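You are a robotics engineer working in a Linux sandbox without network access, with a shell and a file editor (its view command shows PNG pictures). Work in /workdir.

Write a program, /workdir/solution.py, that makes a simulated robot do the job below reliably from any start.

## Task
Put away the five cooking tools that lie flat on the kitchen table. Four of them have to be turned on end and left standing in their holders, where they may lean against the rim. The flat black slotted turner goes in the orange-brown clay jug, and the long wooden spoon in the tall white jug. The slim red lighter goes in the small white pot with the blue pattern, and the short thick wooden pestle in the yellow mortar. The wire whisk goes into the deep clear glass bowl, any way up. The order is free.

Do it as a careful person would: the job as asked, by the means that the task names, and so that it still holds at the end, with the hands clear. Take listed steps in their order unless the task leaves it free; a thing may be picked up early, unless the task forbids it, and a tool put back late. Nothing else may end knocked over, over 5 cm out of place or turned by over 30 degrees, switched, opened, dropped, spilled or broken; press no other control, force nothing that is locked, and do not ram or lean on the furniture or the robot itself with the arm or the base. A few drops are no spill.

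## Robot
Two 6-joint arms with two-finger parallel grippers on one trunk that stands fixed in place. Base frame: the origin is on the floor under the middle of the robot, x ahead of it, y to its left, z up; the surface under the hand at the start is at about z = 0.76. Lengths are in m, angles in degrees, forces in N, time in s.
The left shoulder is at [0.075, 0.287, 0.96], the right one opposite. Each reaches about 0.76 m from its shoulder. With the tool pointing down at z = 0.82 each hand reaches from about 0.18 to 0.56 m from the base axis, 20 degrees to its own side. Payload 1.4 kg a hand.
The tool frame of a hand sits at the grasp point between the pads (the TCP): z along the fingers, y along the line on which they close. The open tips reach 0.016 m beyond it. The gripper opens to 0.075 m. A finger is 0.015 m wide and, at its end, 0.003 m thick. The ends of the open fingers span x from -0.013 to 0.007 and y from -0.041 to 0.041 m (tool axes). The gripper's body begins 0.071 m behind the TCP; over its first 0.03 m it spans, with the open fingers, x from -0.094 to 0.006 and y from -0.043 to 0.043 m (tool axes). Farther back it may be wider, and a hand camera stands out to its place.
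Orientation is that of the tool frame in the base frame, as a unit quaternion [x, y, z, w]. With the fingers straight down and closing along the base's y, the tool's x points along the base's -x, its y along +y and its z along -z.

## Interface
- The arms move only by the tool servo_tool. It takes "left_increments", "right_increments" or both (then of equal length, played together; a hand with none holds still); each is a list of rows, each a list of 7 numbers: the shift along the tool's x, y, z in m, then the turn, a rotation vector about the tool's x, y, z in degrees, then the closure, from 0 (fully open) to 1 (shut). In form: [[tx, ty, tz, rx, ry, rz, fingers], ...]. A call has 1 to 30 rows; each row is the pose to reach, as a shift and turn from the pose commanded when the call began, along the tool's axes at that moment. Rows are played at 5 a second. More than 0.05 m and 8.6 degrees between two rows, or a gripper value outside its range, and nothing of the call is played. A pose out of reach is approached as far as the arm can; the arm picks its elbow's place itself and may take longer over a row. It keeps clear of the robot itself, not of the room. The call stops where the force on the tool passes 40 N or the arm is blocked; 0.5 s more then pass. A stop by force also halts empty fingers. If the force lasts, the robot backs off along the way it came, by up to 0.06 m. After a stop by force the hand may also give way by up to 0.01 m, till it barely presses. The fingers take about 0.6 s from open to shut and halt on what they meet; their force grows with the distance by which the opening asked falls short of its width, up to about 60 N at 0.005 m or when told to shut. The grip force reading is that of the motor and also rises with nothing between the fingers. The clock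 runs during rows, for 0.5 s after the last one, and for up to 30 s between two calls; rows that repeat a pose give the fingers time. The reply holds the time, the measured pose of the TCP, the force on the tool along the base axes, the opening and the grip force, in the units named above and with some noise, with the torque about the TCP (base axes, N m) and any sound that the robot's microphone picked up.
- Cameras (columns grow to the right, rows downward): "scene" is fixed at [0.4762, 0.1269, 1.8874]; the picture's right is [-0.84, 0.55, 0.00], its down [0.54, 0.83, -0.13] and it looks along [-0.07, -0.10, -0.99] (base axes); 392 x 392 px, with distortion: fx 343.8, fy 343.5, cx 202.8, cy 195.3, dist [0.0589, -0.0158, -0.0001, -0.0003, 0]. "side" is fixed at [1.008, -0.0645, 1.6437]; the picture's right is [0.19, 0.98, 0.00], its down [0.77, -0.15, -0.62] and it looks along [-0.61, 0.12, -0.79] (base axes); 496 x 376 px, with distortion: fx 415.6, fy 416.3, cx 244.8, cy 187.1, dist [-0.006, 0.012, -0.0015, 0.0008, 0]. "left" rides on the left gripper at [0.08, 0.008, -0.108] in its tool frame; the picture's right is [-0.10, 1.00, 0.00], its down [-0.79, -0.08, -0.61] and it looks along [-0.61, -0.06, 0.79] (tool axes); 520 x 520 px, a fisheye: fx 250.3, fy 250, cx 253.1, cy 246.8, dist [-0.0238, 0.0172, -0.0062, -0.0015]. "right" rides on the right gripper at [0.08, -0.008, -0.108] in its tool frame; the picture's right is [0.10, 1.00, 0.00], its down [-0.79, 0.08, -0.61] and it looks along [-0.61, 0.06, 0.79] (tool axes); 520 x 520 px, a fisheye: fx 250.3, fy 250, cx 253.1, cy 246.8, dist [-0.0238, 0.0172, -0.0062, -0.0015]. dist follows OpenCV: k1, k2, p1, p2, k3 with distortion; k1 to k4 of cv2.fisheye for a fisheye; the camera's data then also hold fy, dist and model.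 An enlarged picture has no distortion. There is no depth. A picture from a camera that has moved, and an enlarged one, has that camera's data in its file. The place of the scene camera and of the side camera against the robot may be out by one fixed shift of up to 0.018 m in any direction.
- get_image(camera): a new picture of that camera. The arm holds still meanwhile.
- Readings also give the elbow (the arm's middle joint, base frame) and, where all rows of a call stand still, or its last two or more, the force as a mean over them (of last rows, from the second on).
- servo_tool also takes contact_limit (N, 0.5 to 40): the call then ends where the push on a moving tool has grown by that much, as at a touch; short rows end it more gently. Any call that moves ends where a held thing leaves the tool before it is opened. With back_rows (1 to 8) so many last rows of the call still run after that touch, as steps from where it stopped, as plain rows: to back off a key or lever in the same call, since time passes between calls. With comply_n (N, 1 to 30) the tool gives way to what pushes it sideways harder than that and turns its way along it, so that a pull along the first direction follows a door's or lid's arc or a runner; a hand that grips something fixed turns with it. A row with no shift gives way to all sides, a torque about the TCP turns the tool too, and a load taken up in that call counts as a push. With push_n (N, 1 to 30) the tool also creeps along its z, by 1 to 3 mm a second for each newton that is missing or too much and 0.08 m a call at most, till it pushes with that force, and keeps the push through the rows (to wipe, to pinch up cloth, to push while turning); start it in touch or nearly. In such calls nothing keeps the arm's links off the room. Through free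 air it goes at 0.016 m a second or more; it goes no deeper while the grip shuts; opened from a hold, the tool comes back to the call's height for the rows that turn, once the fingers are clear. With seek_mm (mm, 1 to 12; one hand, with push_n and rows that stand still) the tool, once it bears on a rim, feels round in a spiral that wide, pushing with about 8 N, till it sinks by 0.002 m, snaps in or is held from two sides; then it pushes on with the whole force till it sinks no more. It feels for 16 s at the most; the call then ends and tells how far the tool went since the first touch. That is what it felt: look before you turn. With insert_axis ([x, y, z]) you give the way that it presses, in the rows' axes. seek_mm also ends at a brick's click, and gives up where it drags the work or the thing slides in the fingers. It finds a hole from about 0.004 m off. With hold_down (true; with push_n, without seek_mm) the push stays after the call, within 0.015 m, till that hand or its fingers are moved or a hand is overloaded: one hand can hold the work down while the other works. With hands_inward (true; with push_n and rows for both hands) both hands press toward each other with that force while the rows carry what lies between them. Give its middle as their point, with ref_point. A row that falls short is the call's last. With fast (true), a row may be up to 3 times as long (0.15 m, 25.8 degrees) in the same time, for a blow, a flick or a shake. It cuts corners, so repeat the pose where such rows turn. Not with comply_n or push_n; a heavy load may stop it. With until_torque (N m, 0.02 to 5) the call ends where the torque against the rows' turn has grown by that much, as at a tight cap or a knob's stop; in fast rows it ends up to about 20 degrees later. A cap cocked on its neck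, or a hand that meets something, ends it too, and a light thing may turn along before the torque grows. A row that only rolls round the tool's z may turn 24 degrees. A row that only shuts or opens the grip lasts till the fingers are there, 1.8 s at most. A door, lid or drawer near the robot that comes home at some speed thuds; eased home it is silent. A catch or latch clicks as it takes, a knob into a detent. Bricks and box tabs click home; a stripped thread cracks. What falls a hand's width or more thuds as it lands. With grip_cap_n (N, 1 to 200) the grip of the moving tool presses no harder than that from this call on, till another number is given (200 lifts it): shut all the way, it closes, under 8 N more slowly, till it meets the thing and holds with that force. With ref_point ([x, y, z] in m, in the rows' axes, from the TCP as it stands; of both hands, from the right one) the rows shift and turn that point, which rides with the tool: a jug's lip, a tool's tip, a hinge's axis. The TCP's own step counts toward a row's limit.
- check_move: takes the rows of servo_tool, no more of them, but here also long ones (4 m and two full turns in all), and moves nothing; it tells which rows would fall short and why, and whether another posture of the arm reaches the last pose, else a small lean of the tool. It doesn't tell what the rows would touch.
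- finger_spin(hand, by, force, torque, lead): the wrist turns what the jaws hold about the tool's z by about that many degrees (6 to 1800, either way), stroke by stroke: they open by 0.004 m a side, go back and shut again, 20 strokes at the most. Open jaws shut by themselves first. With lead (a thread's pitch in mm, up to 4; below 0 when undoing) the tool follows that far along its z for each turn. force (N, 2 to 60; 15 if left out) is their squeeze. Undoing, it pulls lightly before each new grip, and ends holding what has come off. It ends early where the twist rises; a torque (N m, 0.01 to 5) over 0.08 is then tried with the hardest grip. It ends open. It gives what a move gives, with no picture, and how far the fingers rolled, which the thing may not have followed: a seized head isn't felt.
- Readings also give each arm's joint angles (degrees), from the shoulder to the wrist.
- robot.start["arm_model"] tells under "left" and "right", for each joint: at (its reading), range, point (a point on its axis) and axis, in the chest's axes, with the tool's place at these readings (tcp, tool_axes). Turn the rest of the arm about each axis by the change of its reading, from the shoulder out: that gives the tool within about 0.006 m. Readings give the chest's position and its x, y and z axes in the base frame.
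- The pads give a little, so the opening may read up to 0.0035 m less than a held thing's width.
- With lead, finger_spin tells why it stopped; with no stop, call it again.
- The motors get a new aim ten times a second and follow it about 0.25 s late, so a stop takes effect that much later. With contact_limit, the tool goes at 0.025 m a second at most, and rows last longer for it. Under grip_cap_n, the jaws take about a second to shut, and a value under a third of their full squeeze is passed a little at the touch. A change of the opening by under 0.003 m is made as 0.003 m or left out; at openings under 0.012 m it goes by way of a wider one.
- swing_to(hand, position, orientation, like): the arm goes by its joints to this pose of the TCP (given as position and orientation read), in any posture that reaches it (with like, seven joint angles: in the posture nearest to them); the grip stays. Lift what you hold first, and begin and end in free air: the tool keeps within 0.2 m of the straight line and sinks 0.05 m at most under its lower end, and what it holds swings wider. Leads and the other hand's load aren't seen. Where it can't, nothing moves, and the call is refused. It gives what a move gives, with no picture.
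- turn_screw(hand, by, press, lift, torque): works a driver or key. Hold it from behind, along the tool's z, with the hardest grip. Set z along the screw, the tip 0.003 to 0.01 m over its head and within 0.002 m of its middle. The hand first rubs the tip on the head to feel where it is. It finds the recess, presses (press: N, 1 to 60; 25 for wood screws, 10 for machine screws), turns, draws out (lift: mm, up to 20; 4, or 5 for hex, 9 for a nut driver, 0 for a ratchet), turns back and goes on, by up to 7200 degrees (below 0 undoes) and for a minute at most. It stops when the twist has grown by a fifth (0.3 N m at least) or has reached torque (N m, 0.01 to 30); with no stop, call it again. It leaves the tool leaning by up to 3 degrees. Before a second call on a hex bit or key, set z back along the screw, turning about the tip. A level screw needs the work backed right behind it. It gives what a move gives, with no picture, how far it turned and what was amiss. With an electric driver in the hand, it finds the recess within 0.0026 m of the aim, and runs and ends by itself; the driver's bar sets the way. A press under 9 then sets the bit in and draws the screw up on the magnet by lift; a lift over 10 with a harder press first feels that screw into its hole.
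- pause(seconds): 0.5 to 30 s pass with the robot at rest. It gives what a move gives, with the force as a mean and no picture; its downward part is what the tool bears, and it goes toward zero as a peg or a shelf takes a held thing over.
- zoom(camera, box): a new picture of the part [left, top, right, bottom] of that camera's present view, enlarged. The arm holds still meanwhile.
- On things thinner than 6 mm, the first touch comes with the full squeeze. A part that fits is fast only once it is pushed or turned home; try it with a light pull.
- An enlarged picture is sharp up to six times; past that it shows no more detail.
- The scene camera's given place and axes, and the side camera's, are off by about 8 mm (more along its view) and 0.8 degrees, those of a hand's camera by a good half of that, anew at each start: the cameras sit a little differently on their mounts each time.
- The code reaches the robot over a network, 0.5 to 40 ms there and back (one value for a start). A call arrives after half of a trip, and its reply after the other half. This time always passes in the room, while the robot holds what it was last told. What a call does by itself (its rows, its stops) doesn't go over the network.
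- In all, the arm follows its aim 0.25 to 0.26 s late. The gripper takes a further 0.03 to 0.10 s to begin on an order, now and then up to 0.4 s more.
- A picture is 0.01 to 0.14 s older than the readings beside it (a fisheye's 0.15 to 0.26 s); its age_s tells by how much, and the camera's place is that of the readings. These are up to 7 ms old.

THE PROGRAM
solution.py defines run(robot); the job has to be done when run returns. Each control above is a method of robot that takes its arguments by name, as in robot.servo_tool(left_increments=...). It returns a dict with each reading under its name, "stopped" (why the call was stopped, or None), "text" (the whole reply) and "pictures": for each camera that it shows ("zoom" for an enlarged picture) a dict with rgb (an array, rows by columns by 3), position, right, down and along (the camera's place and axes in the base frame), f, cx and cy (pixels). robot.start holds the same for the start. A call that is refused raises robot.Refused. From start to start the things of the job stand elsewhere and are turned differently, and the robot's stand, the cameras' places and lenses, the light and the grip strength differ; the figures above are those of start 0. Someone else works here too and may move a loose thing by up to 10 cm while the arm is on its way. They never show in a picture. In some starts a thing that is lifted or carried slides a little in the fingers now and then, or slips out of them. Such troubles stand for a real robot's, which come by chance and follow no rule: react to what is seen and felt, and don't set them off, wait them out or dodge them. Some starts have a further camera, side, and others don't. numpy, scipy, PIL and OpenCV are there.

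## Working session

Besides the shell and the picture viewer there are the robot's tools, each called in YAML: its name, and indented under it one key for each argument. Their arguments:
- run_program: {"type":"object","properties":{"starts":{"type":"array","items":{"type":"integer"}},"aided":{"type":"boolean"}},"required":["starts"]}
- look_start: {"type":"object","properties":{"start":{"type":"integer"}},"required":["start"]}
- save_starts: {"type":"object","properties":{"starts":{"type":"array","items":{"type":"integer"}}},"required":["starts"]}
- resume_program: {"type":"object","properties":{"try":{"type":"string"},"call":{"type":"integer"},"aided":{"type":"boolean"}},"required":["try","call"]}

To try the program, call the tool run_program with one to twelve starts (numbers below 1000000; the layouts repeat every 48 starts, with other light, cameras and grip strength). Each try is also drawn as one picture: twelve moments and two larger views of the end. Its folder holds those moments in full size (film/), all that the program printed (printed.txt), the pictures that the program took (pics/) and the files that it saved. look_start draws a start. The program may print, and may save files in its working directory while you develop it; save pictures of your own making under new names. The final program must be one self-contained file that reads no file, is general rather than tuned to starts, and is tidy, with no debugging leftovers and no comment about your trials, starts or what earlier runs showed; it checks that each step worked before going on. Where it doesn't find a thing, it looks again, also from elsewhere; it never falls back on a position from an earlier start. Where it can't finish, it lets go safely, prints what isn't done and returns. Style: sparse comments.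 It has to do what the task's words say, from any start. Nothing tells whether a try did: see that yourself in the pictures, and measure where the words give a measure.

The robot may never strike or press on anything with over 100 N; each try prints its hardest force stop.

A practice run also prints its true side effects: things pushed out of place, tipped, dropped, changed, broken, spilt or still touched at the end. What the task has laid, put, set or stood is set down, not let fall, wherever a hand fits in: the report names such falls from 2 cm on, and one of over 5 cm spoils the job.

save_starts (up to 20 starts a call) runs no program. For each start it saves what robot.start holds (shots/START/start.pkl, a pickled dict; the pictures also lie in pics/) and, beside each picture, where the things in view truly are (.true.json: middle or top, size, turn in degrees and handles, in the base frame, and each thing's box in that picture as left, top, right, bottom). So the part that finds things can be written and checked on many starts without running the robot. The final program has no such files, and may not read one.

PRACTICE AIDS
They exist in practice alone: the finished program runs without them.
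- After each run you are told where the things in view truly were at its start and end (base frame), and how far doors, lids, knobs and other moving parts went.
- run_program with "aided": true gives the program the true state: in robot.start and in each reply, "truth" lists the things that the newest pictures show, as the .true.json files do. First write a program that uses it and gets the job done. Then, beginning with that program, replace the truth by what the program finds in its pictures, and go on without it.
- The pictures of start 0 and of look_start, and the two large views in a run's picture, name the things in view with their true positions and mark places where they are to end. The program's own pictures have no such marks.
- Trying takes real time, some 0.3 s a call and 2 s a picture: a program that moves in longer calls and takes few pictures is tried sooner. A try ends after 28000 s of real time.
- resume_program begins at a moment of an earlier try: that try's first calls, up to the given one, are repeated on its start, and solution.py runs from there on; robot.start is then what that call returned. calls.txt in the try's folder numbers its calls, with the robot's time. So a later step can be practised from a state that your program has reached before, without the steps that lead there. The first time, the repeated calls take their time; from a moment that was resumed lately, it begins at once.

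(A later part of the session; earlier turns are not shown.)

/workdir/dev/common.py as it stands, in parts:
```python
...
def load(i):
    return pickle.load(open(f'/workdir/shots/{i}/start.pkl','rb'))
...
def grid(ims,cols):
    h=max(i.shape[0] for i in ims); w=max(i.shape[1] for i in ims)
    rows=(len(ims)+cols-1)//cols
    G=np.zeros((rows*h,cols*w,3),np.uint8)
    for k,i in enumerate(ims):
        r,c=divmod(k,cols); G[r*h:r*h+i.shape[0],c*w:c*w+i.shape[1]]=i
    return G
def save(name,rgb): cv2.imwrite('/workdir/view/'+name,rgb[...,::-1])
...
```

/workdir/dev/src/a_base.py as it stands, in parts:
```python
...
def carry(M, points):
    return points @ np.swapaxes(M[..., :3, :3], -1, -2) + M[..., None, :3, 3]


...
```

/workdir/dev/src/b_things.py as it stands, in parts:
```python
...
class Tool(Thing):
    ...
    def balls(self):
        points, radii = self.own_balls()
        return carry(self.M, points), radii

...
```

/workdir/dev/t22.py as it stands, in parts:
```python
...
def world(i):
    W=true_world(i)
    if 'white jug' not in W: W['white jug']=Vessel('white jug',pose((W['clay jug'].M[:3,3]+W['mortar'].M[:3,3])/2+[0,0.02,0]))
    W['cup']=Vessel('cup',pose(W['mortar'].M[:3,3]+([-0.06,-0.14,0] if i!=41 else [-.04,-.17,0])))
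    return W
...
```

```bash
cd /workdir/dev; cat common.py dv.py t10.py t22.py explib.py; cat ../solution.py
```

```text
import pickle, json, numpy as np, cv2, glob
def load(i):
    return pickle.load(open(f'/workdir/shots/{i}/start.pkl','rb'))
def truth(i):
    T={}
    for f in glob.glob(f'/workdir/shots/{i}/pics/*.true.json'):
        for t in json.load(open(f))['things']:
            n=t['name']+('' if 'centre' in t else '_goal')
            T[n]=t
    return T
def grid(ims,cols):
    h=max(i.shape[0] for i in ims); w=max(i.shape[1] for i in ims)
    rows=(len(ims)+cols-1)//cols
    G=np.zeros((rows*h,cols*w,3),np.uint8)
    for k,i in enumerate(ims):
        r,c=divmod(k,cols); G[r*h:r*h+i.shape[0],c*w:c*w+i.shape[1]]=i
    return G
def save(name,rgb): cv2.imwrite('/workdir/view/'+name,rgb[...,::-1])
from scipy.spatial.transform import Rotation as Rot
from scipy.optimize import least_squares
def camR(c): return np.array([c['right'],c['down'],c['along']],float).T
def proj(c,P,R=None,p=None):
    R=camR(c) if R is None else R; p=np.array(c['position']) if p is None else p
    q=(np.asarray(P,float)-p)@R
    m=c.get('model'); d=c.get('dist')
    if m=='fisheye':
        r=np.hypot(q[...,0],q[...,1])+1e-12; th=np.arctan2(r,q[...,2]); t2=th*th
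        s=th*(1+t2*(d[0]+t2*(d[1]+t2*(d[2]+t2*d[3]))))/r
        x,y=q[...,0]*s,q[...,1]*s
    else:
        x,y=q[...,0]/q[...,2],q[...,1]/q[...,2]
        if m=='radial':
            r2=x*x+y*y; k=1+r2*(d[0]+r2*(d[1]+r2*d[4]))
            x,y=x*k+2*d[2]*x*y+d[3]*(r2+2*x*x), y*k+d[2]*(r2+2*y*y)+2*d[3]*x*y
    return np.stack([c['cx']+c['f']*x,c['cy']+c.get('fy',c['f'])*y],-1)
def corners(t):
    s=np.array(t['size'])/2
    C=np.array([[a,b,c] for a in(-1,1) for b in(-1,1) for c in(-1,1)])*s
    return Rot.from_euler('z',t['yaw'],degrees=True).apply(C)+t['centre']
def boxpose(c,things,verbose=False):
    th=[t for t in things if 'box' in t and t.get('tilt')==0]
    H,W=c['rgb'].shape[:2]
    def res(x):
        R=Rot.from_rotvec(x[:3]).as_matrix()@camR(c); p=np.array(c['position'])+x[3:]
        o=[]
        for t in th:
            uv=proj(c,corners(t),R,p); b=np.r_[uv.min(0),uv.max(0)]
            ok=(np.array(t['box'])>0)&(np.array(t['box'])<[W-1,H-1,W-1,H-1])
            o+=list((b-t['box'])[ok])
        return np.r_[o,x[3:]/0.02]
    r=least_squares(res,np.zeros(6),loss='soft_l1')
    return r.x,r.fun[:-3],len(th)
def runlog(name):
    return pickle.load(open(f'/workdir/runs/{name}/log.pkl','rb'))
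def pic(o): return list(o['pictures'].values())[0]
def ortho(cams,z,x0,x1,y0,y1,res):
    X,Y=np.meshgrid(np.arange(x0,x1,res),np.arange(y0,y1,res),indexing='ij')
    P=np.stack([X,Y,0*X+z],-1); acc=0; W=1e-6
    for c in cams:
        uv=proj(c,P).astype(np.float32); h,w=c['rgb'].shape[:2]
        wt=np.clip(np.minimum(np.minimum(uv[...,0],w-1-uv[...,0]),np.minimum(uv[...,1],h-1-uv[...,1])),0,30)[...,None]
        acc=acc+wt*cv2.remap(c['rgb'],uv[...,0],uv[...,1],cv2.INTER_LINEAR); W=W+wt
    return (acc/W).astype(np.uint8)
from common import *
import time
for f in sorted(glob.glob('/workdir/dev/src/*.py')): exec(compile(open(f).read(),f,'exec'))
np.set_printoptions(precision=2,suppress=True,linewidth=200)
def true_world(i):
    T=truth(i%48)
    if i%48+48<60: T={**truth(i%48+48),**T}
    W={}
    for n,k,add in [('clay jug','clay jug_goal',90),('white jug','milk jug_goal',0),('pot','lighter pot_goal',0),('mortar','mortar_goal',0)]:
        if k in T: W[n]=Vessel(n,pose(np.r_[T[k]['top'][:2],TABLE],turn(np.radians(T[k]['yaw']+add)*UP)))
    if 'white jug' not in W and 'milk jug' in T:
        t=T['milk jug']; a=np.radians(t['yaw']); W['white jug']=Vessel('white jug',pose(np.r_[t['centre'][:2],TABLE]-0.013*level(a),turn(a*UP)))
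    W['bowl']=Vessel('bowl',pose(np.r_[T['glass bowl']['centre'][:2],TABLE]))
    for n,k,add in [('turner','turner',0),('spoon','wooden spoon',0),('whisk','whisk',0),('pestle','pestle',-90),('lighter','lighter',-90)]:
        t=T[k]; R=turn([0,0,np.radians(t['yaw']+add+(180 if n=='pestle' and t['tilt']>90 else 0))])
        W[n]=Tool(n,pose(np.r_[t['centre'][:2],TABLE+(0.004 if n=='pestle' and t['centre'][2]>0.78 else 0)]-R[:,0]*TOOLS[n][-1,0]/2,R))
    return W
def rgb(v): return np.clip(np.exp(v.log)-25,0,255).astype(np.uint8)
def draw(v,P,im=None,k=2,col=(0,255,0)):
    if im is None: im=cv2.resize(rgb(v),None,fx=k,fy=k,interpolation=cv2.INTER_CUBIC)
    for u in v.project(P): 
        if np.abs(u).max()<5000: cv2.circle(im,tuple(int(x) for x in np.round((u+0.5)*k-0.5)),1,col,-1)
    return im
RUNS=[f'006_start{i}' for i in [97,102,105,106,108,109,136,137,138,140,141,143]]+[f'005_start{i}' for i in (0,3,4,5)]
class Replay:
    """feeds recorded survey pictures"""
    def __init__(s,run):
        s.start,s.log=runlog(run); s.rig=Rig(s)
    def zoom(s,**k): return s.cur
    get_image=zoom
    def views(s,tags=('tile','side','calib')):
        F=[];H=[]
        for n,t,k,o in s.log:
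            s.cur=o
            if n=='servo_tool': s.rig.reply=o
            elif t in tags and n=='zoom': F.append(s.rig.zoom(k['camera'],np.array([.5,0,.8]),.5)); F[-1].cam=k['camera']
            elif t in tags and n=='get_image' and k['camera'] in('left','right'): H.append(s.rig.hand_view(s.rig.arms[k['camera']=='right']))
        return F,H
from dv import *
import sys,gc
def err(t,W):
    if t.name not in W: return np.zeros(3)
    return (t.middle-W[t.name].middle)*1000
for r in RUNS[:12][int(sys.argv[1])::2]:
    R=rig=F=H=v=a=None; gc.collect()
    i=int(r.split('start')[1]); W=true_world(i); t0=time.time()
    R=Replay(r); rig=R.rig; F,H=R.views(('tile','calib'))
    things=[]; table=Table(F)
    for n in LANDMARKS: things.append(find(n,F,things,table,3)[0][1])
    t1=time.time()
    for a in rig.arms: rig.seat_camera(a,[v for v in H if v.arm is a][:4])
    for v in H: register(v,things,spread(4,12),(6,4,2,1))
    t2=time.time()
    calibrate(rig,F+H,things)
    for v in H: register(v,things,spread(1,4),(3,1.5,1))
    calibrate(rig,F+H,things)
    t3=time.time(); table=Table(F)
    o=f'{i}'
    for n in SEARCH_ORDER:
        res=find(n,F+H if n in WOODEN or n=='bowl' else F,things,table) if 0 else find(n,F+H,things,table); things=apart(res[0][1],things)+[res[0][1]]
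        if n in HANDLES: turn_handle(things[-1],F+H,things)
        res=[(s,n not in W or np.linalg.norm(c.middle-W[n].middle)<0.025 and (n in VESSELS or dot(c.M[:3,0],W[n].M[:3,0])>0.98)) for s,c in res]
        o+=f' {n[:3]} {max([s for s,k in res if k]+[0]):.2f}/{max([s for s,k in res if not k]+[0]):.2f}'
    t4=time.time()
    calibrate(rig,F+H,things)
    print(o,np.round(np.diff([t0,t1,t2,t3,t4,time.time()])))
    print('   ',' '.join(f'{t.name[:3]}{err(t,W).round().astype(int)}' for t in things),[round(np.degrees(np.arccos(dot(t.M[:3,0],W[t.name].M[:3,0])))) for t in things if t.name in HANDLES and t.name in W])
    print('    cups',[(round(float(s),2),c.middle[:2].round(2).tolist()) for s,c in find('cup',F+H,things,table,5)],table.inset(np.array([[.3,0],[.5,.4],[.5,-.5]])),flush=True)
from dv import *
import sys
class Fake:
    def __init__(s): s.start=load(0)
rig=Rig(Fake())
rig.reply=dict(rig.reply)
def setq(a,q):
    M=a.chain.forward(np.array(q,float))[0]; rig.reply[a.name+'_position']=M[:3,3]; rig.reply[a.name+'_orientation']=Rot.from_matrix(M[:3,:3]).as_quat(); a.command=M
for a in rig.arms: setq(a,PARK)
def world(i):
    W=true_world(i)
    if 'white jug' not in W: W['white jug']=Vessel('white jug',pose((W['clay jug'].M[:3,3]+W['mortar'].M[:3,3])/2+[0,0.02,0]))
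    W['cup']=Vessel('cup',pose(W['mortar'].M[:3,3]+([-0.06,-0.14,0] if i!=41 else [-.04,-.17,0])))
    return W
if __name__=='__main__':
  for i in range(int(sys.argv[1]),48,2):
    W=world(i); o=f'{i:2d}'; t0=time.time()
    for n in ['pestle','spoon','turner','whisk','lighter']:
        res=[]
        for a in rig.arms:
            P=Planner(a,list(W.values())); tool=W[n]; holder=W[HOLDERS[n][0]]
            for si,stand in enumerate(STANDS[n]):
                G,gc=P.grips(tool,stand[4],0.024); pl=P.placings(tool,holder,stand); best=np.inf; bk=None
                for k in np.argsort(gc)[:40]:
                    if gc[k]>=best: break
                    M,A,c=P.put(tool.moved(inverse(G[k])@tool.M),holder,stand,pl)
                    if c+gc[k]<best: best=c+gc[k]; bk=gc[k]
                res.append((best,gc.min() if len(gc) else np.inf))
        o+=f' {n[:3]} '+' '.join((f'{c:4.1f}' if c<np.inf else '   g' if g==np.inf else '   p') for c,g in res)+' |'
        if n=='pestle': del W[n]
    print(o,round(time.time()-t0),flush=True)

import pickle
np.set_printoptions(precision=4, suppress=True, linewidth=200)
LOG = []


def project(c, P):
    R = np.array([c['right'], c['down'], c['along']], float).T
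    q = (np.asarray(P, float) - c['position']) @ R
    m = c.get('model'); d = c.get('dist')
    if m == 'fisheye':
        r = np.hypot(q[..., 0], q[..., 1]) + 1e-12; th = np.arctan2(r, q[..., 2]); t2 = th * th
        s = th * (1 + t2 * (d[0] + t2 * (d[1] + t2 * (d[2] + t2 * d[3])))) / r
        x, y = q[..., 0] * s, q[..., 1] * s
    else:
        x, y = q[..., 0] / q[..., 2], q[..., 1] / q[..., 2]
        if m == 'radial':
            r2 = x * x + y * y; k = 1 + r2 * (d[0] + r2 * (d[1] + r2 * d[4]))
            x, y = x * k, y * k
    return np.stack([c['cx'] + c['f'] * x, c['cy'] + c.get('fy', c['f']) * y], -1)


class Rec:
    def __init__(s, robot):
        s.r = robot; s.start = robot.start; s.last = robot.start; s.n = 0; s.tag = ''
    def __getattr__(s, name):
        def f(**k):
            out = getattr(s.r, name)(**k)
            LOG.append((name, s.tag, k, out))
            if 'left_position' in out: s.last = out
            return out
        return f
    def dump(s):
        pickle.dump((s.start, LOG), open('log.pkl', 'wb'))


class Arm:
    def __init__(s, rb, hand):
        s.rb = rb; s.h = hand
        s.ch = Chain(rb.start['arm_model'][hand], np.array(rb.start['chest position']))
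        s.p, s.R = s.meas(); s.g = 0.0
    def meas(s):
        return np.array(s.rb.last[s.h + '_position']), Rot.from_quat(s.rb.last[s.h + '_orientation']).as_matrix()
    def q(s):
        return np.delete(s.rb.last[s.h + '_joint angles'], 2)
    def play(s, poses, g=None, **k):
        if g is not None: s.g = g
        for i in range(0, len(poses), 30):
            rows = [[*((p - s.p) @ s.R), *np.degrees(Rot.from_matrix(s.R.T @ R).as_rotvec()), s.g] for p, R in poses[i:i + 30]]
            out = s.rb.servo_tool(**{s.h + '_increments': [[float(v) for v in r] for r in rows]}, **k)
            s.p, s.R = poses[i:i + 30][-1]
            if out['stopped']: print('STOP', out['stopped']); break
        return out
    def line(s, p, R=None, step=0.03, turn=6, **k):
        p = np.array(p, float); R = s.R if R is None else R
        rv = Rot.from_matrix(s.R.T @ R).as_rotvec()
        n = int(max(1, np.ceil(np.linalg.norm(p - s.p) / step), np.ceil(np.degrees(np.linalg.norm(rv)) / turn)))
        return s.play([(s.p + (p - s.p) * t, s.R @ Rot.from_rotvec(rv * t).as_matrix()) for t in np.arange(1, n + 1) / n], **k)
    def joint(s, p, R, **k):
        q0 = s.ch.inverse(s.p, s.R)[0]; q1, m = s.ch.inverse(np.array(p, float), R)
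        if m < 0: print('unreachable', q1, m)
        for n in range(1, 200):
            P, RR, _ = s.ch.forward(q0 + (q1 - q0) * (np.arange(n + 1) / n)[:, None])
            if np.linalg.norm(np.diff(P, axis=0), axis=1).max() < 0.035 and np.degrees(Rot.from_matrix(RR[:-1].transpose(0, 2, 1) @ RR[1:]).magnitude().max()) < 7: break
        return s.play(list(zip(P[1:], RR[1:])), **k)
    def report(s, tag=''):
        p, R = s.meas()
        print(tag, s.h, 'cmd', s.p, 'err mm', (p - s.p) * 1000, 'rot', np.degrees(Rot.from_matrix(R @ s.R.T).as_rotvec()), 'dq', s.q() - s.ch.inverse(s.p, s.R)[0], 'F', s.rb.last[s.h + '_ft_force'], 'open', s.rb.last[s.h + '_opening'], 't', s.rb.last['time_s'])


def frame(z, x):
    z = unit(z); x = unit(np.array(x, float) - z * dot(z, np.array(x, float)))
    return np.stack([x, np.cross(z, x), z], -1)


def zoom_at(rb, cam, P, size, view=None):
    c = view or rb.start['pictures'][cam]
    u, v = project(c, P)
    h = size / 2 * c['f'] / np.linalg.norm(np.array(P) - c['position'])
    H, W = c['rgb'].shape[:2]
    h = min(h, H / 2 - 1)
    u = np.clip(u, h, W - h); v = np.clip(v, h, H - h)
    return rb.zoom(camera=cam, box=[float(u - h), float(v - h), float(u + h), float(v + h)])
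import numpy as np
import cv2
from scipy.spatial.transform import Rotation as Rot

UP = np.array([0.0, 0.0, 1.0])


def unit(v):
    v = np.asarray(v, float)
    return v / (np.linalg.norm(v, axis=-1, keepdims=True) + 1e-12)


def dot(a, b):
    return (a * b).sum(-1)


class Chain:
    """Closed-form kinematics of one arm. Joints in degrees: yaw, shoulder, elbow, pitch, bend, roll."""

    def __init__(self, model, chest):
        point = np.array(model["point"]) + chest
        axes = np.array(model["tool_axes"]).T
        self.side = -np.sign(model["axis"][0][2])
        self.limits = np.delete(np.array(model["range"]), 2, 0)
        self.base = np.r_[point[0, :2], point[1, 2]]
        self.offset = np.linalg.norm(point[1] - self.base)
        self.upper = np.linalg.norm(point[3] - point[1])
        self.fore = np.linalg.norm(point[4] - point[3])
        fore = point[4] - point[3]
        self.crook = np.radians(model["at"][1] + model["at"][3]) - np.arccos(fore[2] / self.fore)
        bend_axis = np.array(model["axis"][5])
        wrist = point[5] + bend_axis * dot(point[4] - point[5], bend_axis)
        self.link = np.linalg.norm(wrist - point[4])
        self.tool = (np.array(model["tcp"]) + chest - wrist) @ axes * [1, 0, 1]

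    def forward(self, q):
        """Returns the TCP, the tool's axes and the points shoulder, elbow, pitch joint, wrist."""
        q = np.radians(np.asarray(q, float))
        az = -self.side * q[..., 0]
        out = np.stack([np.cos(az), np.sin(az), 0 * az], -1)
        across = np.cross(UP, out)

        def way(angle):
            return np.sin(angle)[..., None] * out + np.cos(angle)[..., None] * UP

        shoulder = self.base + self.offset * out
        elbow = shoulder + self.upper * way(q[..., 1])
        knuckle = elbow + self.fore * way(q[..., 1] + q[..., 2] - self.crook)
        pitch = q[..., 1] + q[..., 2] + q[..., 3]
        wrist = knuckle + self.link * way(pitch)
        bend = (self.side * (q[..., 4] - np.pi / 2))[..., None]
        roll = (-self.side * q[..., 5])[..., None]
        z = np.cos(bend) * way(pitch) + np.sin(bend) * across
        x0 = way(pitch + np.pi / 2)
        x = np.cos(roll) * x0 + np.sin(roll) * np.cross(z, x0)
        R = np.stack([x, np.cross(z, x), z], -1)
        return wrist + R @ self.tool, R, np.stack([shoulder, elbow, knuckle, wrist], -2)

    def inverse(self, p, R):
        """Returns the joints and the least margin to a joint limit in degrees (below 0: out of reach)."""
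        wrist = p - R @ self.tool - self.base
        out = unit(wrist * [1, 1, 0])
        across = np.cross(UP, out)
        x, z = R[..., 0], R[..., 2]
        pitch = np.arctan2(dot(z, out), z[..., 2]) % (2 * np.pi)
        bend = np.arcsin(np.clip(dot(z, across), -1, 1))
        x0 = np.cos(pitch)[..., None] * out - np.sin(pitch)[..., None] * UP
        roll = np.arctan2(dot(x, np.cross(z, x0)), dot(x, x0))
        r = dot(wrist, out) - self.offset - self.link * np.sin(pitch)
        h = wrist[..., 2] - self.link * np.cos(pitch)
        c = (r * r + h * h - self.upper ** 2 - self.fore ** 2) / (2 * self.upper * self.fore)
        fold = np.arccos(np.clip(c, -1, 1))
        shoulder = np.arctan2(r, h) - np.arctan2(self.fore * np.sin(fold), self.upper + self.fore * np.cos(fold))
        elbow = fold + self.crook
        yaw = -self.side * np.arctan2(out[..., 1], out[..., 0])
        q = np.degrees(np.stack([yaw, shoulder, elbow, pitch - shoulder - elbow,
                                 np.pi / 2 + self.side * bend, -self.side * roll], -1))
        margin = np.minimum(q - self.limits[:, 0], self.limits[:, 1] - q).min(-1)
        stretch = np.where(c < 1, np.degrees(fold) - 10, -10 - 100 * (c - 1))
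        return q, np.minimum(margin, stretch)

import pickle
np.set_printoptions(precision=4, suppress=True, linewidth=200)
LOG = []


def project(c, P):
    R = np.array([c['right'], c['down'], c['along']], float).T
    q = (np.asarray(P, float) - c['position']) @ R
    m = c.get('model'); d = c.get('dist')
    if m == 'fisheye':
        r = np.hypot(q[..., 0], q[..., 1]) + 1e-12; th = np.arctan2(r, q[..., 2]); t2 = th * th
        s = th * (1 + t2 * (d[0] + t2 * (d[1] + t2 * (d[2] + t2 * d[3])))) / r
        x, y = q[..., 0] * s, q[..., 1] * s
    else:
        x, y = q[..., 0] / q[..., 2], q[..., 1] / q[..., 2]
        if m == 'radial':
            r2 = x * x + y * y; k = 1 + r2 * (d[0] + r2 * (d[1] + r2 * d[4]))
            x, y = x * k, y * k
    return np.stack([c['cx'] + c['f'] * x, c['cy'] + c.get('fy', c['f']) * y], -1)


class Rec:
    def __init__(s, robot):
        s.r = robot; s.start = robot.start; s.last = robot.start; s.n = 0; s.tag = ''
    def __getattr__(s, name):
        def f(**k):
            out = getattr(s.r, name)(**k)
            LOG.append((name, s.tag, k, out))
            if 'left_position' in out: s.last = out
            return out
        return f
    def dump(s):
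        pickle.dump((s.start, LOG), open('log.pkl', 'wb'))


class Arm:
    def __init__(s, rb, hand):
        s.rb = rb; s.h = hand
        s.ch = Chain(rb.start['arm_model'][hand], np.array(rb.start['chest position']))
        s.p, s.R = s.meas(); s.g = 0.0
    def meas(s):
        return np.array(s.rb.last[s.h + '_position']), Rot.from_quat(s.rb.last[s.h + '_orientation']).as_matrix()
    def q(s):
        return np.delete(s.rb.last[s.h + '_joint angles'], 2)
    def play(s, poses, g=None, **k):
        if g is not None: s.g = g
        for i in range(0, len(poses), 30):
            rows = [[*((p - s.p) @ s.R), *np.degrees(Rot.from_matrix(s.R.T @ R).as_rotvec()), s.g] for p, R in poses[i:i + 30]]
            out = s.rb.servo_tool(**{s.h + '_increments': [[float(v) for v in r] for r in rows]}, **k)
            s.p, s.R = poses[i:i + 30][-1]
            if out['stopped']: print('STOP', out['stopped']); break
        return out
    def line(s, p, R=None, step=0.03, turn=6, **k):
        p = np.array(p, float); R = s.R if R is None else R
        rv = Rot.from_matrix(s.R.T @ R).as_rotvec()
        n = int(max(1, np.ceil(np.linalg.norm(p - s.p) / step), np.ceil(np.degrees(np.linalg.norm(rv)) / turn)))
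        return s.play([(s.p + (p - s.p) * t, s.R @ Rot.from_rotvec(rv * t).as_matrix()) for t in np.arange(1, n + 1) / n], **k)
    def joint(s, p, R, **k):
        q0 = s.ch.inverse(s.p, s.R)[0]; q1, m = s.ch.inverse(np.array(p, float), R)
        if m < 0: print('unreachable', q1, m)
        for n in range(1, 200):
            P, RR, _ = s.ch.forward(q0 + (q1 - q0) * (np.arange(n + 1) / n)[:, None])
            if np.linalg.norm(np.diff(P, axis=0), axis=1).max() < 0.035 and np.degrees(Rot.from_matrix(RR[:-1].transpose(0, 2, 1) @ RR[1:]).magnitude().max()) < 7: break
        return s.play(list(zip(P[1:], RR[1:])), **k)
    def report(s, tag=''):
        p, R = s.meas()
        print(tag, s.h, 'cmd', s.p, 'err mm', (p - s.p) * 1000, 'rot', np.degrees(Rot.from_matrix(R @ s.R.T).as_rotvec()), 'dq', s.q() - s.ch.inverse(s.p, s.R)[0], 'F', s.rb.last[s.h + '_ft_force'], 'open', s.rb.last[s.h + '_opening'], 't', s.rb.last['time_s'])


def frame(z, x):
    z = unit(z); x = unit(np.array(x, float) - z * dot(z, np.array(x, float)))
    return np.stack([x, np.cross(z, x), z], -1)


def zoom_at(rb, cam, P, size, view=None):
    c = view or rb.start['pictures'][cam]
    u, v = project(c, P)
    h = size / 2 * c['f'] / np.linalg.norm(np.array(P) - c['position'])
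    H, W = c['rgb'].shape[:2]
    h = min(h, H / 2 - 1)
    u = np.clip(u, h, W - h); v = np.clip(v, h, H - h)
    return rb.zoom(camera=cam, box=[float(u - h), float(v - h), float(u + h), float(v + h)])

PARK = [-75, 0, 85, 65, 90, 0]
SURVEY = [[-10, -20, 108, 55, 50, -35], [-4, -8, 102, 69, 83, -2], [19, 8, 89, 66, 90, -72], [50, 21, 67, 70, 123, 53], [26, 14, 78, 39, 95, 4], [21, 16, 79, 63, 87, 84]]

def go(a, q):
    a.joint(*a.ch.forward(q)[:2])

def run(robot):
    rb = Rec(robot)
    L, Rr = Arm(rb, 'left'), Arm(rb, 'right')
    go(L, PARK); go(Rr, PARK)
    rb.tag = 'tile'
    rb.get_image(camera='scene')
    for x in (0.39, 0.71):
        for y in (-0.34, 0.02, 0.38):
            zoom_at(rb, 'scene', [x, y, 0.78], 0.5)
    rb.tag = 'side'
    if 'side' in rb.start['pictures']:
        for y in (-0.2, 0.2): zoom_at(rb, 'side', [0.52, y, 0.8], 0.65)
    rb.tag = 'calib'
    for a in (L, Rr):
        for q in SURVEY:
            go(a, q)
            rb.get_image(camera=a.h)
        go(a, PARK)
    rb.dump()
```

View /workdir/start0/pics/000_scene.png

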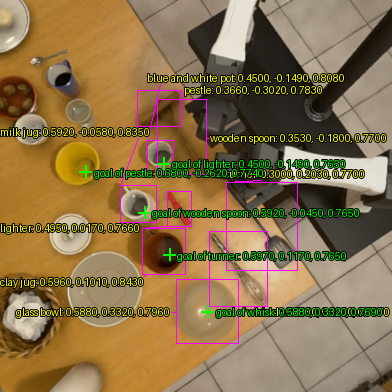

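View /workdir/start0/pics/000_side.png

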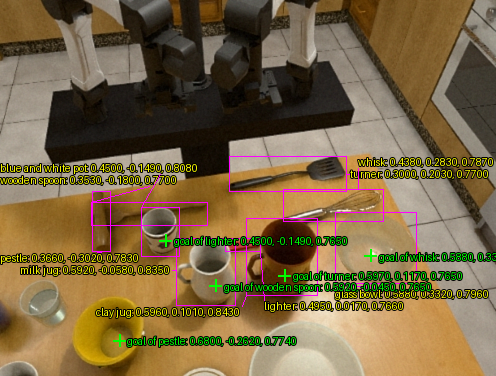

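```bash
cd /workdir; ls; ls runs | tail -30; ls runs/006_start97 runs/006_start97/film; python3 -c "
import json
print(json.dumps(json.load(open('shots/0/pics/000_scene.true.json')))[:5000])"; python3 -c "
import pickle
s=pickle.load(open('shots/0/start.pkl','rb'))
print(s['arm_model']['left']['range'])
print(s['text'])"
```

```text
dev
pics
runs
shots
solution.py
start0
view
004_start0
005_start0
005_start3
005_start4
005_start5
006_start102
006_start105
006_start106
006_start108
006_start109
006_start136
006_start137
006_start138
006_start140
006_start141
006_start143
006_start97
runs/006_start97:
calls.txt
film
film.png
log.pkl
pics
printed.txt
solution.py

runs/006_start97/film:
00_0s.png
01_8s.png
02_8s.png
03_8s.png
04_14s.png
05_21s.png
06_31s.png
07_37s.png
08_44s.png
09_44s.png
10_54s.png
11_54s.png
{"time_s": 0.0, "things": [{"name": "pestle", "centre": [0.366, -0.302, 0.783], "size": [0.038, 0.038, 0.17], "yaw": -84.0, "tilt": 87, "foot_top_z": [0.753, 0.812], "box": [137, 90, 180, 126]}, {"name": "mortar", "top": [0.68, -0.262, 0.774], "size": [0.05, 0.05], "yaw": 76.0}, {"name": "turner", "centre": [0.3, 0.203, 0.77], "size": [0.327, 0.077, 0.019], "yaw": 94.0, "tilt": 0, "foot_top_z": [0.76, 0.779], "handles": [[0.307, 0.098, 0.769]], "box": [226, 182, 297, 270]}, {"name": "clay jug", "top": [0.597, 0.117, 0.765], "size": [0.062, 0.062], "yaw": 176.0}, {"name": "wooden spoon", "centre": [0.353, -0.18, 0.77], "size": [0.299, 0.048, 0.016], "yaw": -91.0, "tilt": 10, "foot_top_z": [0.754, 0.786], "handles": [[0.354, -0.121, 0.77]], "box": [157, 99, 206, 174]}, {"name": "milk jug", "top": [0.592, -0.045, 0.765], "size": [0.056, 0.056], "yaw": -90.0}, {"name": "lighter", "centre": [0.495, 0.017, 0.766], "size": [0.022, 0.012, 0.132], "yaw": 0.0, "tilt": 90, "foot_top_z":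 [0.76, 0.772], "box": [167, 191, 191, 226]}, {"name": "lighter pot", "top": [0.45, -0.149, 0.765], "size": [0.05, 0.05], "yaw": -119.0}, {"name": "whisk", "centre": [0.438, 0.283, 0.787], "size": [0.289, 0.056, 0.053], "yaw": 94.0, "tilt": 0, "foot_top_z": [0.76, 0.813], "handles": [[0.445, 0.203, 0.774]], "box": [209, 231, 267, 306]}, {"name": "glass bowl", "centre": [0.588, 0.332, 0.796], "size": [0.184, 0.184, 0.072], "yaw": -178.0, "tilt": 0, "foot_top_z": [0.76, 0.832], "box": [176, 279, 238, 343]}, {"name": "blue and white pot", "centre": [0.45, -0.149, 0.808], "size": [0.08, 0.076, 0.095], "yaw": -119.0, "tilt": 0, "foot_top_z": [0.76, 0.855], "box": [147, 140, 173, 171]}, {"name": "clay jug", "centre": [0.596, 0.101, 0.843], "size": [0.116, 0.142, 0.166], "yaw": 176.0, "tilt": 0, "foot_top_z": [0.76, 0.926], "box": [142, 228, 185, 274]}, {"name": "milk jug", "centre": [0.592, -0.058, 0.835], "size": [0.123, 0.094, 0.151], "yaw": -90.0, "tilt": 0, "foot_top_z": [0.76, 0.911], "box": [120, 185, 156, 222]}]}
[[-148.0, 173.0], [-88.0, 118.0], [0.0, 0.0], [2.0, 175.0], [-88.0, 88.0], [2.0, 178.0], [-118.0, 118.0]]
time_s: 0.0
left_position: [0.2587, 0.0848, 1.0234]
left_orientation: [0.002, 1.0, -0.005, 0.0]
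left_ft_force: [-1.0, -0.4, -0.3]
left_wrist_torque: [-0.03, 0.02, -0.02]
left_opening: 0.075
left_finger_force: 0.1
left_joint angles: [41.4, 12.0, 0.0, 81.4, 86.3, 89.5, 41.2]
left_elbow: [0.1161, 0.2501, 1.218]
right_position: [0.2559, -0.0974, 1.0224]
right_orientation: [-0.002, 1.0, -0.002, 0.002]
right_ft_force: [0.5, 0.5, 0.0]
right_wrist_torque: [-0.01, -0.01, -0.02]
right_opening: 0.075
right_finger_force: 0.0
right_joint angles: [40.4, 9.9, 0.0, 84.1, 86.0, 90.3, 40.2]
right_elbow: [0.1101, -0.258, 1.22]
chest position: [0.0001, -0.0, 0.9601]
chest axes: [[1.0, -0.0002, 0.0], [0.0002, 1.0, 0.0], [0.0, 0.0, 1.0]]
```

View /workdir/runs/006_start97/film.png

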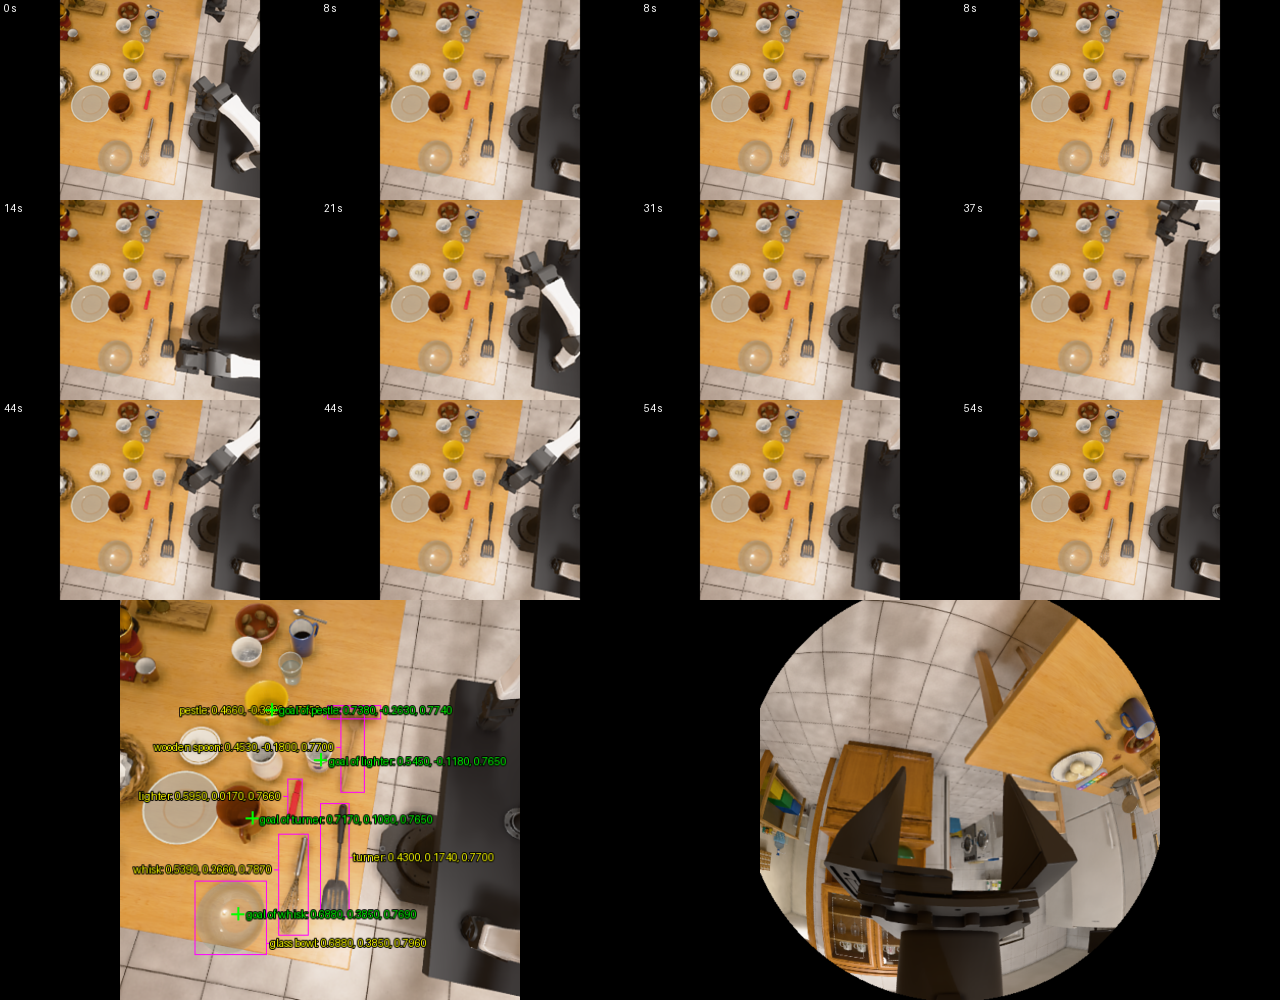

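```bash
cd /workdir/dev; cat > t23.py <<'E'
from t22 import *
# top view maps of all layouts
ims=[]
for i in range(48):
    W=world(i); im=np.full((230,380,3),255,np.uint8)
    def px(p): return (int((0.6-p[1])*320),int((0.85-p[0])*320))
    for n,t in W.items():
        if n in VESSELS:
            cv2.circle(im,px(t.middle),int(t.wall[:,1].max()*320),{'mortar':(200,200,0),'pot':(0,0,255),'clay jug':(200,100,0)}.get(n,(120,120,120)),1)
            for p in carry(t.M,t.handle): cv2.circle(im,px(p),1,(0,0,0),-1)
        else:
            for p,r in zip(*t.balls()): cv2.circle(im,px(p),max(1,int(r*320)),{'lighter':(255,0,0),'turner':(0,0,0),'whisk':(150,150,150),'spoon':(200,150,80),'pestle':(120,60,0)}[n],-1)
            cv2.circle(im,px(t.M[:3,3]),2,(0,200,0),-1)
    cv2.putText(im,str(i),(5,15),0,0.5,(0,0,0))
    for y in (-.3,.3): cv2.circle(im,px([.15,y]),3,(0,0,0),-1)
    cv2.rectangle(im,(0,0),(379,229),(0,0,0))
    ims.append(im)
save('lay_a.png',grid(ims[:24],4)); save('lay_b.png',grid(ims[24:],4))
E
OMP_NUM_THREADS=1 python3 t23.py
```

```text
(no output)
```

View /workdir/view/lay_a.png

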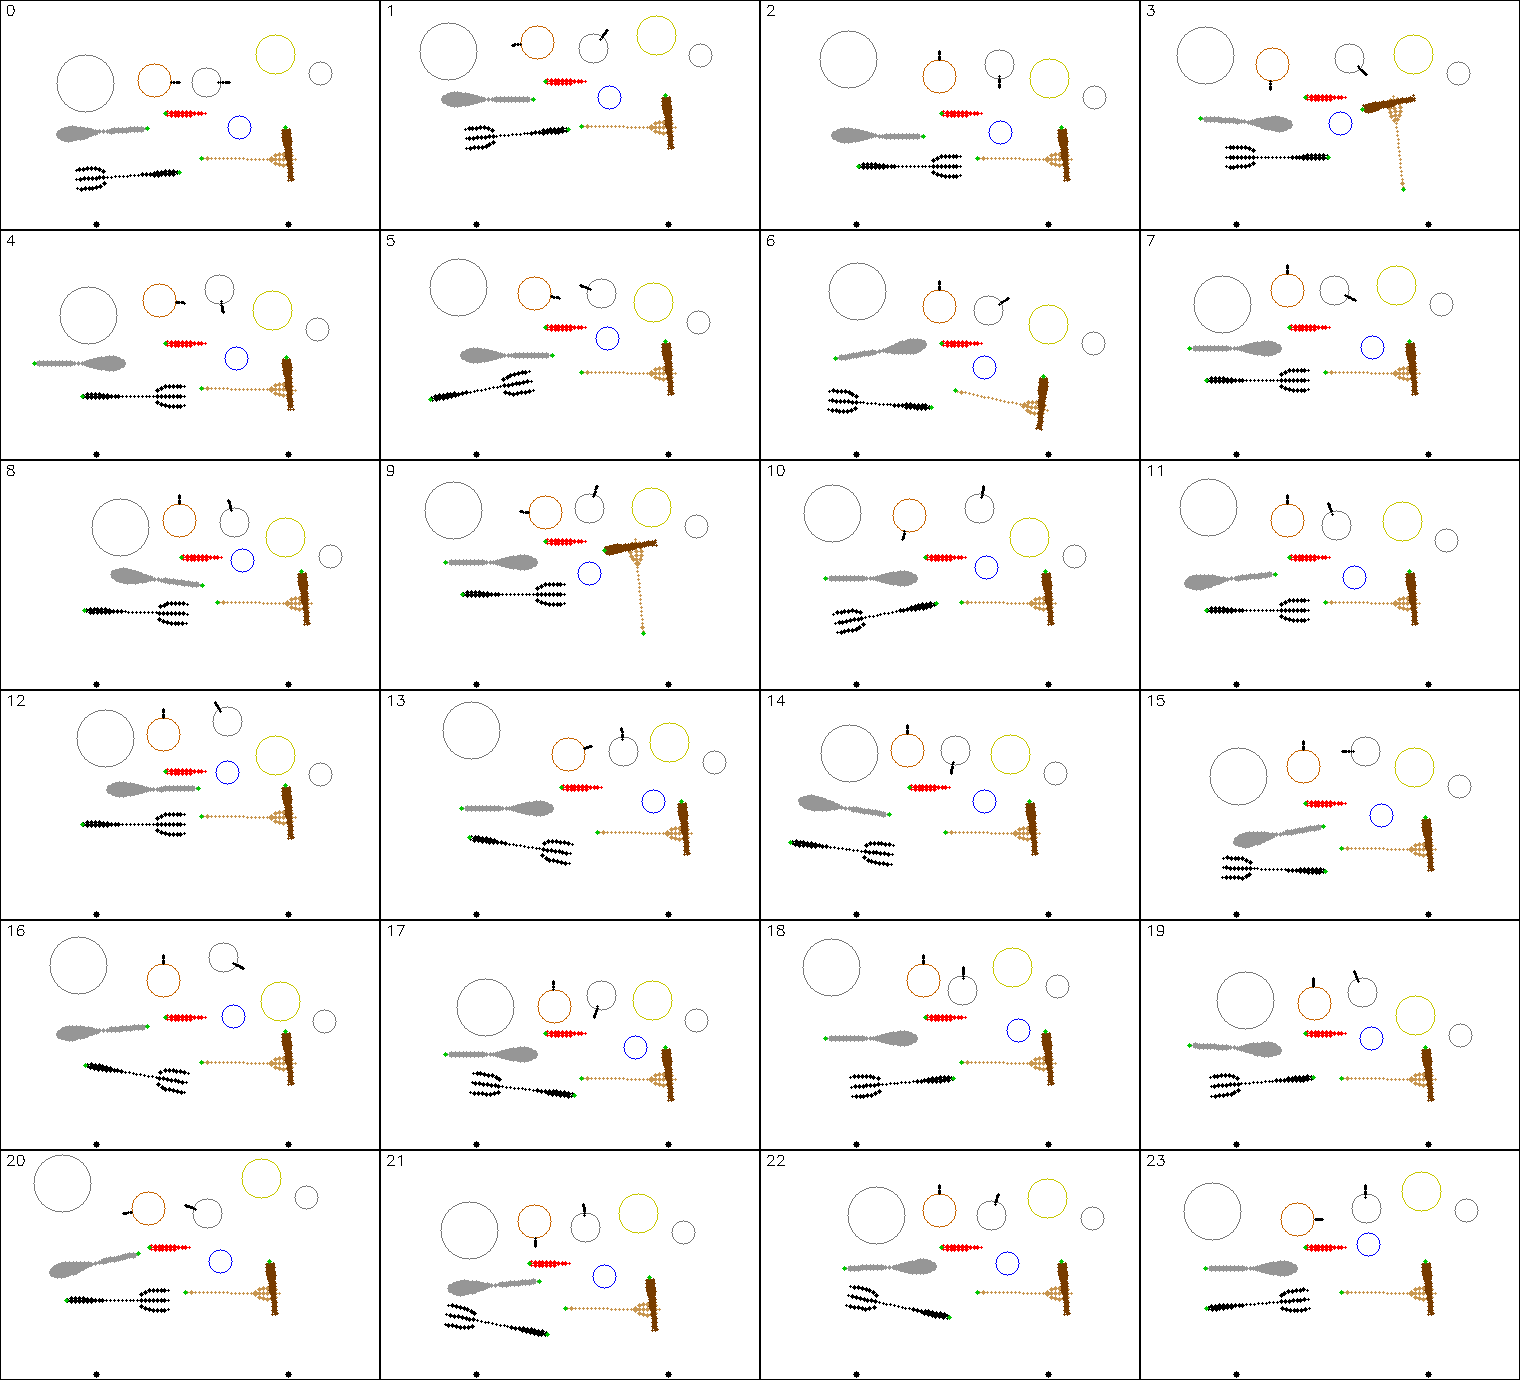

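```bash
cd /workdir; df -h . | tail -1; du -sh runs runs/006_start97; ls runs/006_start97/pics | head -20; head -20 runs/006_start97/calls.txt; cat runs/006_start97/printed.txt | head; python3 -c "
import pickle
s,l=pickle.load(open('runs/006_start97/log.pkl','rb'))
for n,t,k,o in l[:8]: print(n,t,{c:p['rgb'].shape for c,p in o['pictures'].items()},list(o)[:30])
print(l[1][3]['text'])
"; nproc
```

```text
/dev/vda        252G  2.2G   79G   3% /
519M	runs
000_left.json
000_left.png
000_right.json
000_right.png
000_scene.json
000_scene.png
000_side.json
000_side.png
004_scene.json
004_scene.png
005_zoom.json
005_zoom.png
006_zoom.json
006_zoom.png
007_zoom.json
007_zoom.png
008_zoom.json
008_zoom.png
009_zoom.json
009_zoom.png
1 4.8 s servo_tool
2 7.7 s servo_tool
3 7.8 s get_image
4 7.8 s zoom
5 7.8 s zoom
6 7.9 s zoom
7 7.9 s zoom
8 7.9 s zoom
9 8.0 s zoom
10 8.0 s zoom
11 8.0 s zoom
12 12.0 s servo_tool
13 12.0 s get_image
14 14.2 s servo_tool
15 14.2 s get_image
16 17.5 s servo_tool
17 17.6 s get_image
18 21.3 s servo_tool
19 21.3 s get_image
20 23.1 s servo_tool
servo_tool  {} ['stopped', 'text', 'time_s', 'left_position', 'left_orientation', 'left_ft_force', 'left_wrist_torque', 'left_opening', 'left_finger_force', 'left_joint angles', 'left_elbow', 'right_position', 'right_orientation', 'right_ft_force', 'right_wrist_torque', 'right_opening', 'right_finger_force', 'right_joint angles', 'right_elbow', "left joints allow a turn about the tool's z of", 'chest position', 'chest axes', 'pictures']
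servo_tool  {} ['stopped', 'text', 'time_s', 'left_position', 'left_orientation', 'left_ft_force', 'left_wrist_torque', 'left_opening', 'left_finger_force', 'left_joint angles', 'left_elbow', 'right_position', 'right_orientation', 'right_ft_force', 'right_wrist_torque', 'right_opening', 'right_finger_force', 'right_joint angles', 'right_elbow', "right joints allow a turn about the tool's z of", 'chest position', 'chest axes', 'pictures']
get_image tile {'scene': (392, 392, 3)} ['stopped', 'text', 'taken', 'pictures']
zoom tile {'zoom': (392, 392, 3)} ['stopped', 'text', '2.77 times; it has an f, cx and cy of its own', 'pictures']
zoom tile {'zoom': (392, 392, 3)} ['stopped', 'text', '2.44 times; it has an f, cx and cy of its own', 'pictures']
zoom tile {'zoom': (392, 392, 3)} ['stopped', 'text', '2.36 times; it has an f, cx and cy of its own', 'pictures']
zoom tile {'zoom': (392, 392, 3)} ['stopped', 'text', '2.82 times; it has an f, cx and cy of its own', 'pictures']
zoom tile {'zoom': (392, 392, 3)} ['stopped', 'text', '2.50 times; it has an f, cx and cy of its own', 'pictures']
time_s: 7.7
left_position: [0.1473, 0.6265, 1.0694]
left_orientation: [-0.592, 0.767, 0.152, 0.195]
left_ft_force: [0.5, -0.1, -1.7]
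left_wrist_torque: [-0.06, 0.08, 0.06]
left_opening: 0.0749
left_finger_force: 0.0
left_joint angles: [-75.0, 0.3, 0.0, 85.6, 65.5, 90.2, 0.3]
left_elbow: [0.066, 0.3211, 1.2239]
right_position: [0.1485, -0.6278, 1.0706]
right_orientation: [0.586, 0.771, -0.152, 0.198]
right_ft_force: [-0.2, 3.8, -3.4]
right_wrist_torque: [-0.04, 0.05, 0.01]
right_opening: 0.0749
right_finger_force: 0.0
right_joint angles: [-74.9, 0.5, 0.0, 85.2, 65.4, 89.9, -0.4]
right_elbow: [0.0658, -0.3211, 1.224]
right joints allow a turn about the tool's z of: [120.0, -120.0]
chest position: [-0.0, 0.0001, 0.9599]
chest axes: [[1.0, 0.0, 0.0], [0.0, 1.0, 0.0], [0.0, 0.0, 1.0]]
2
```

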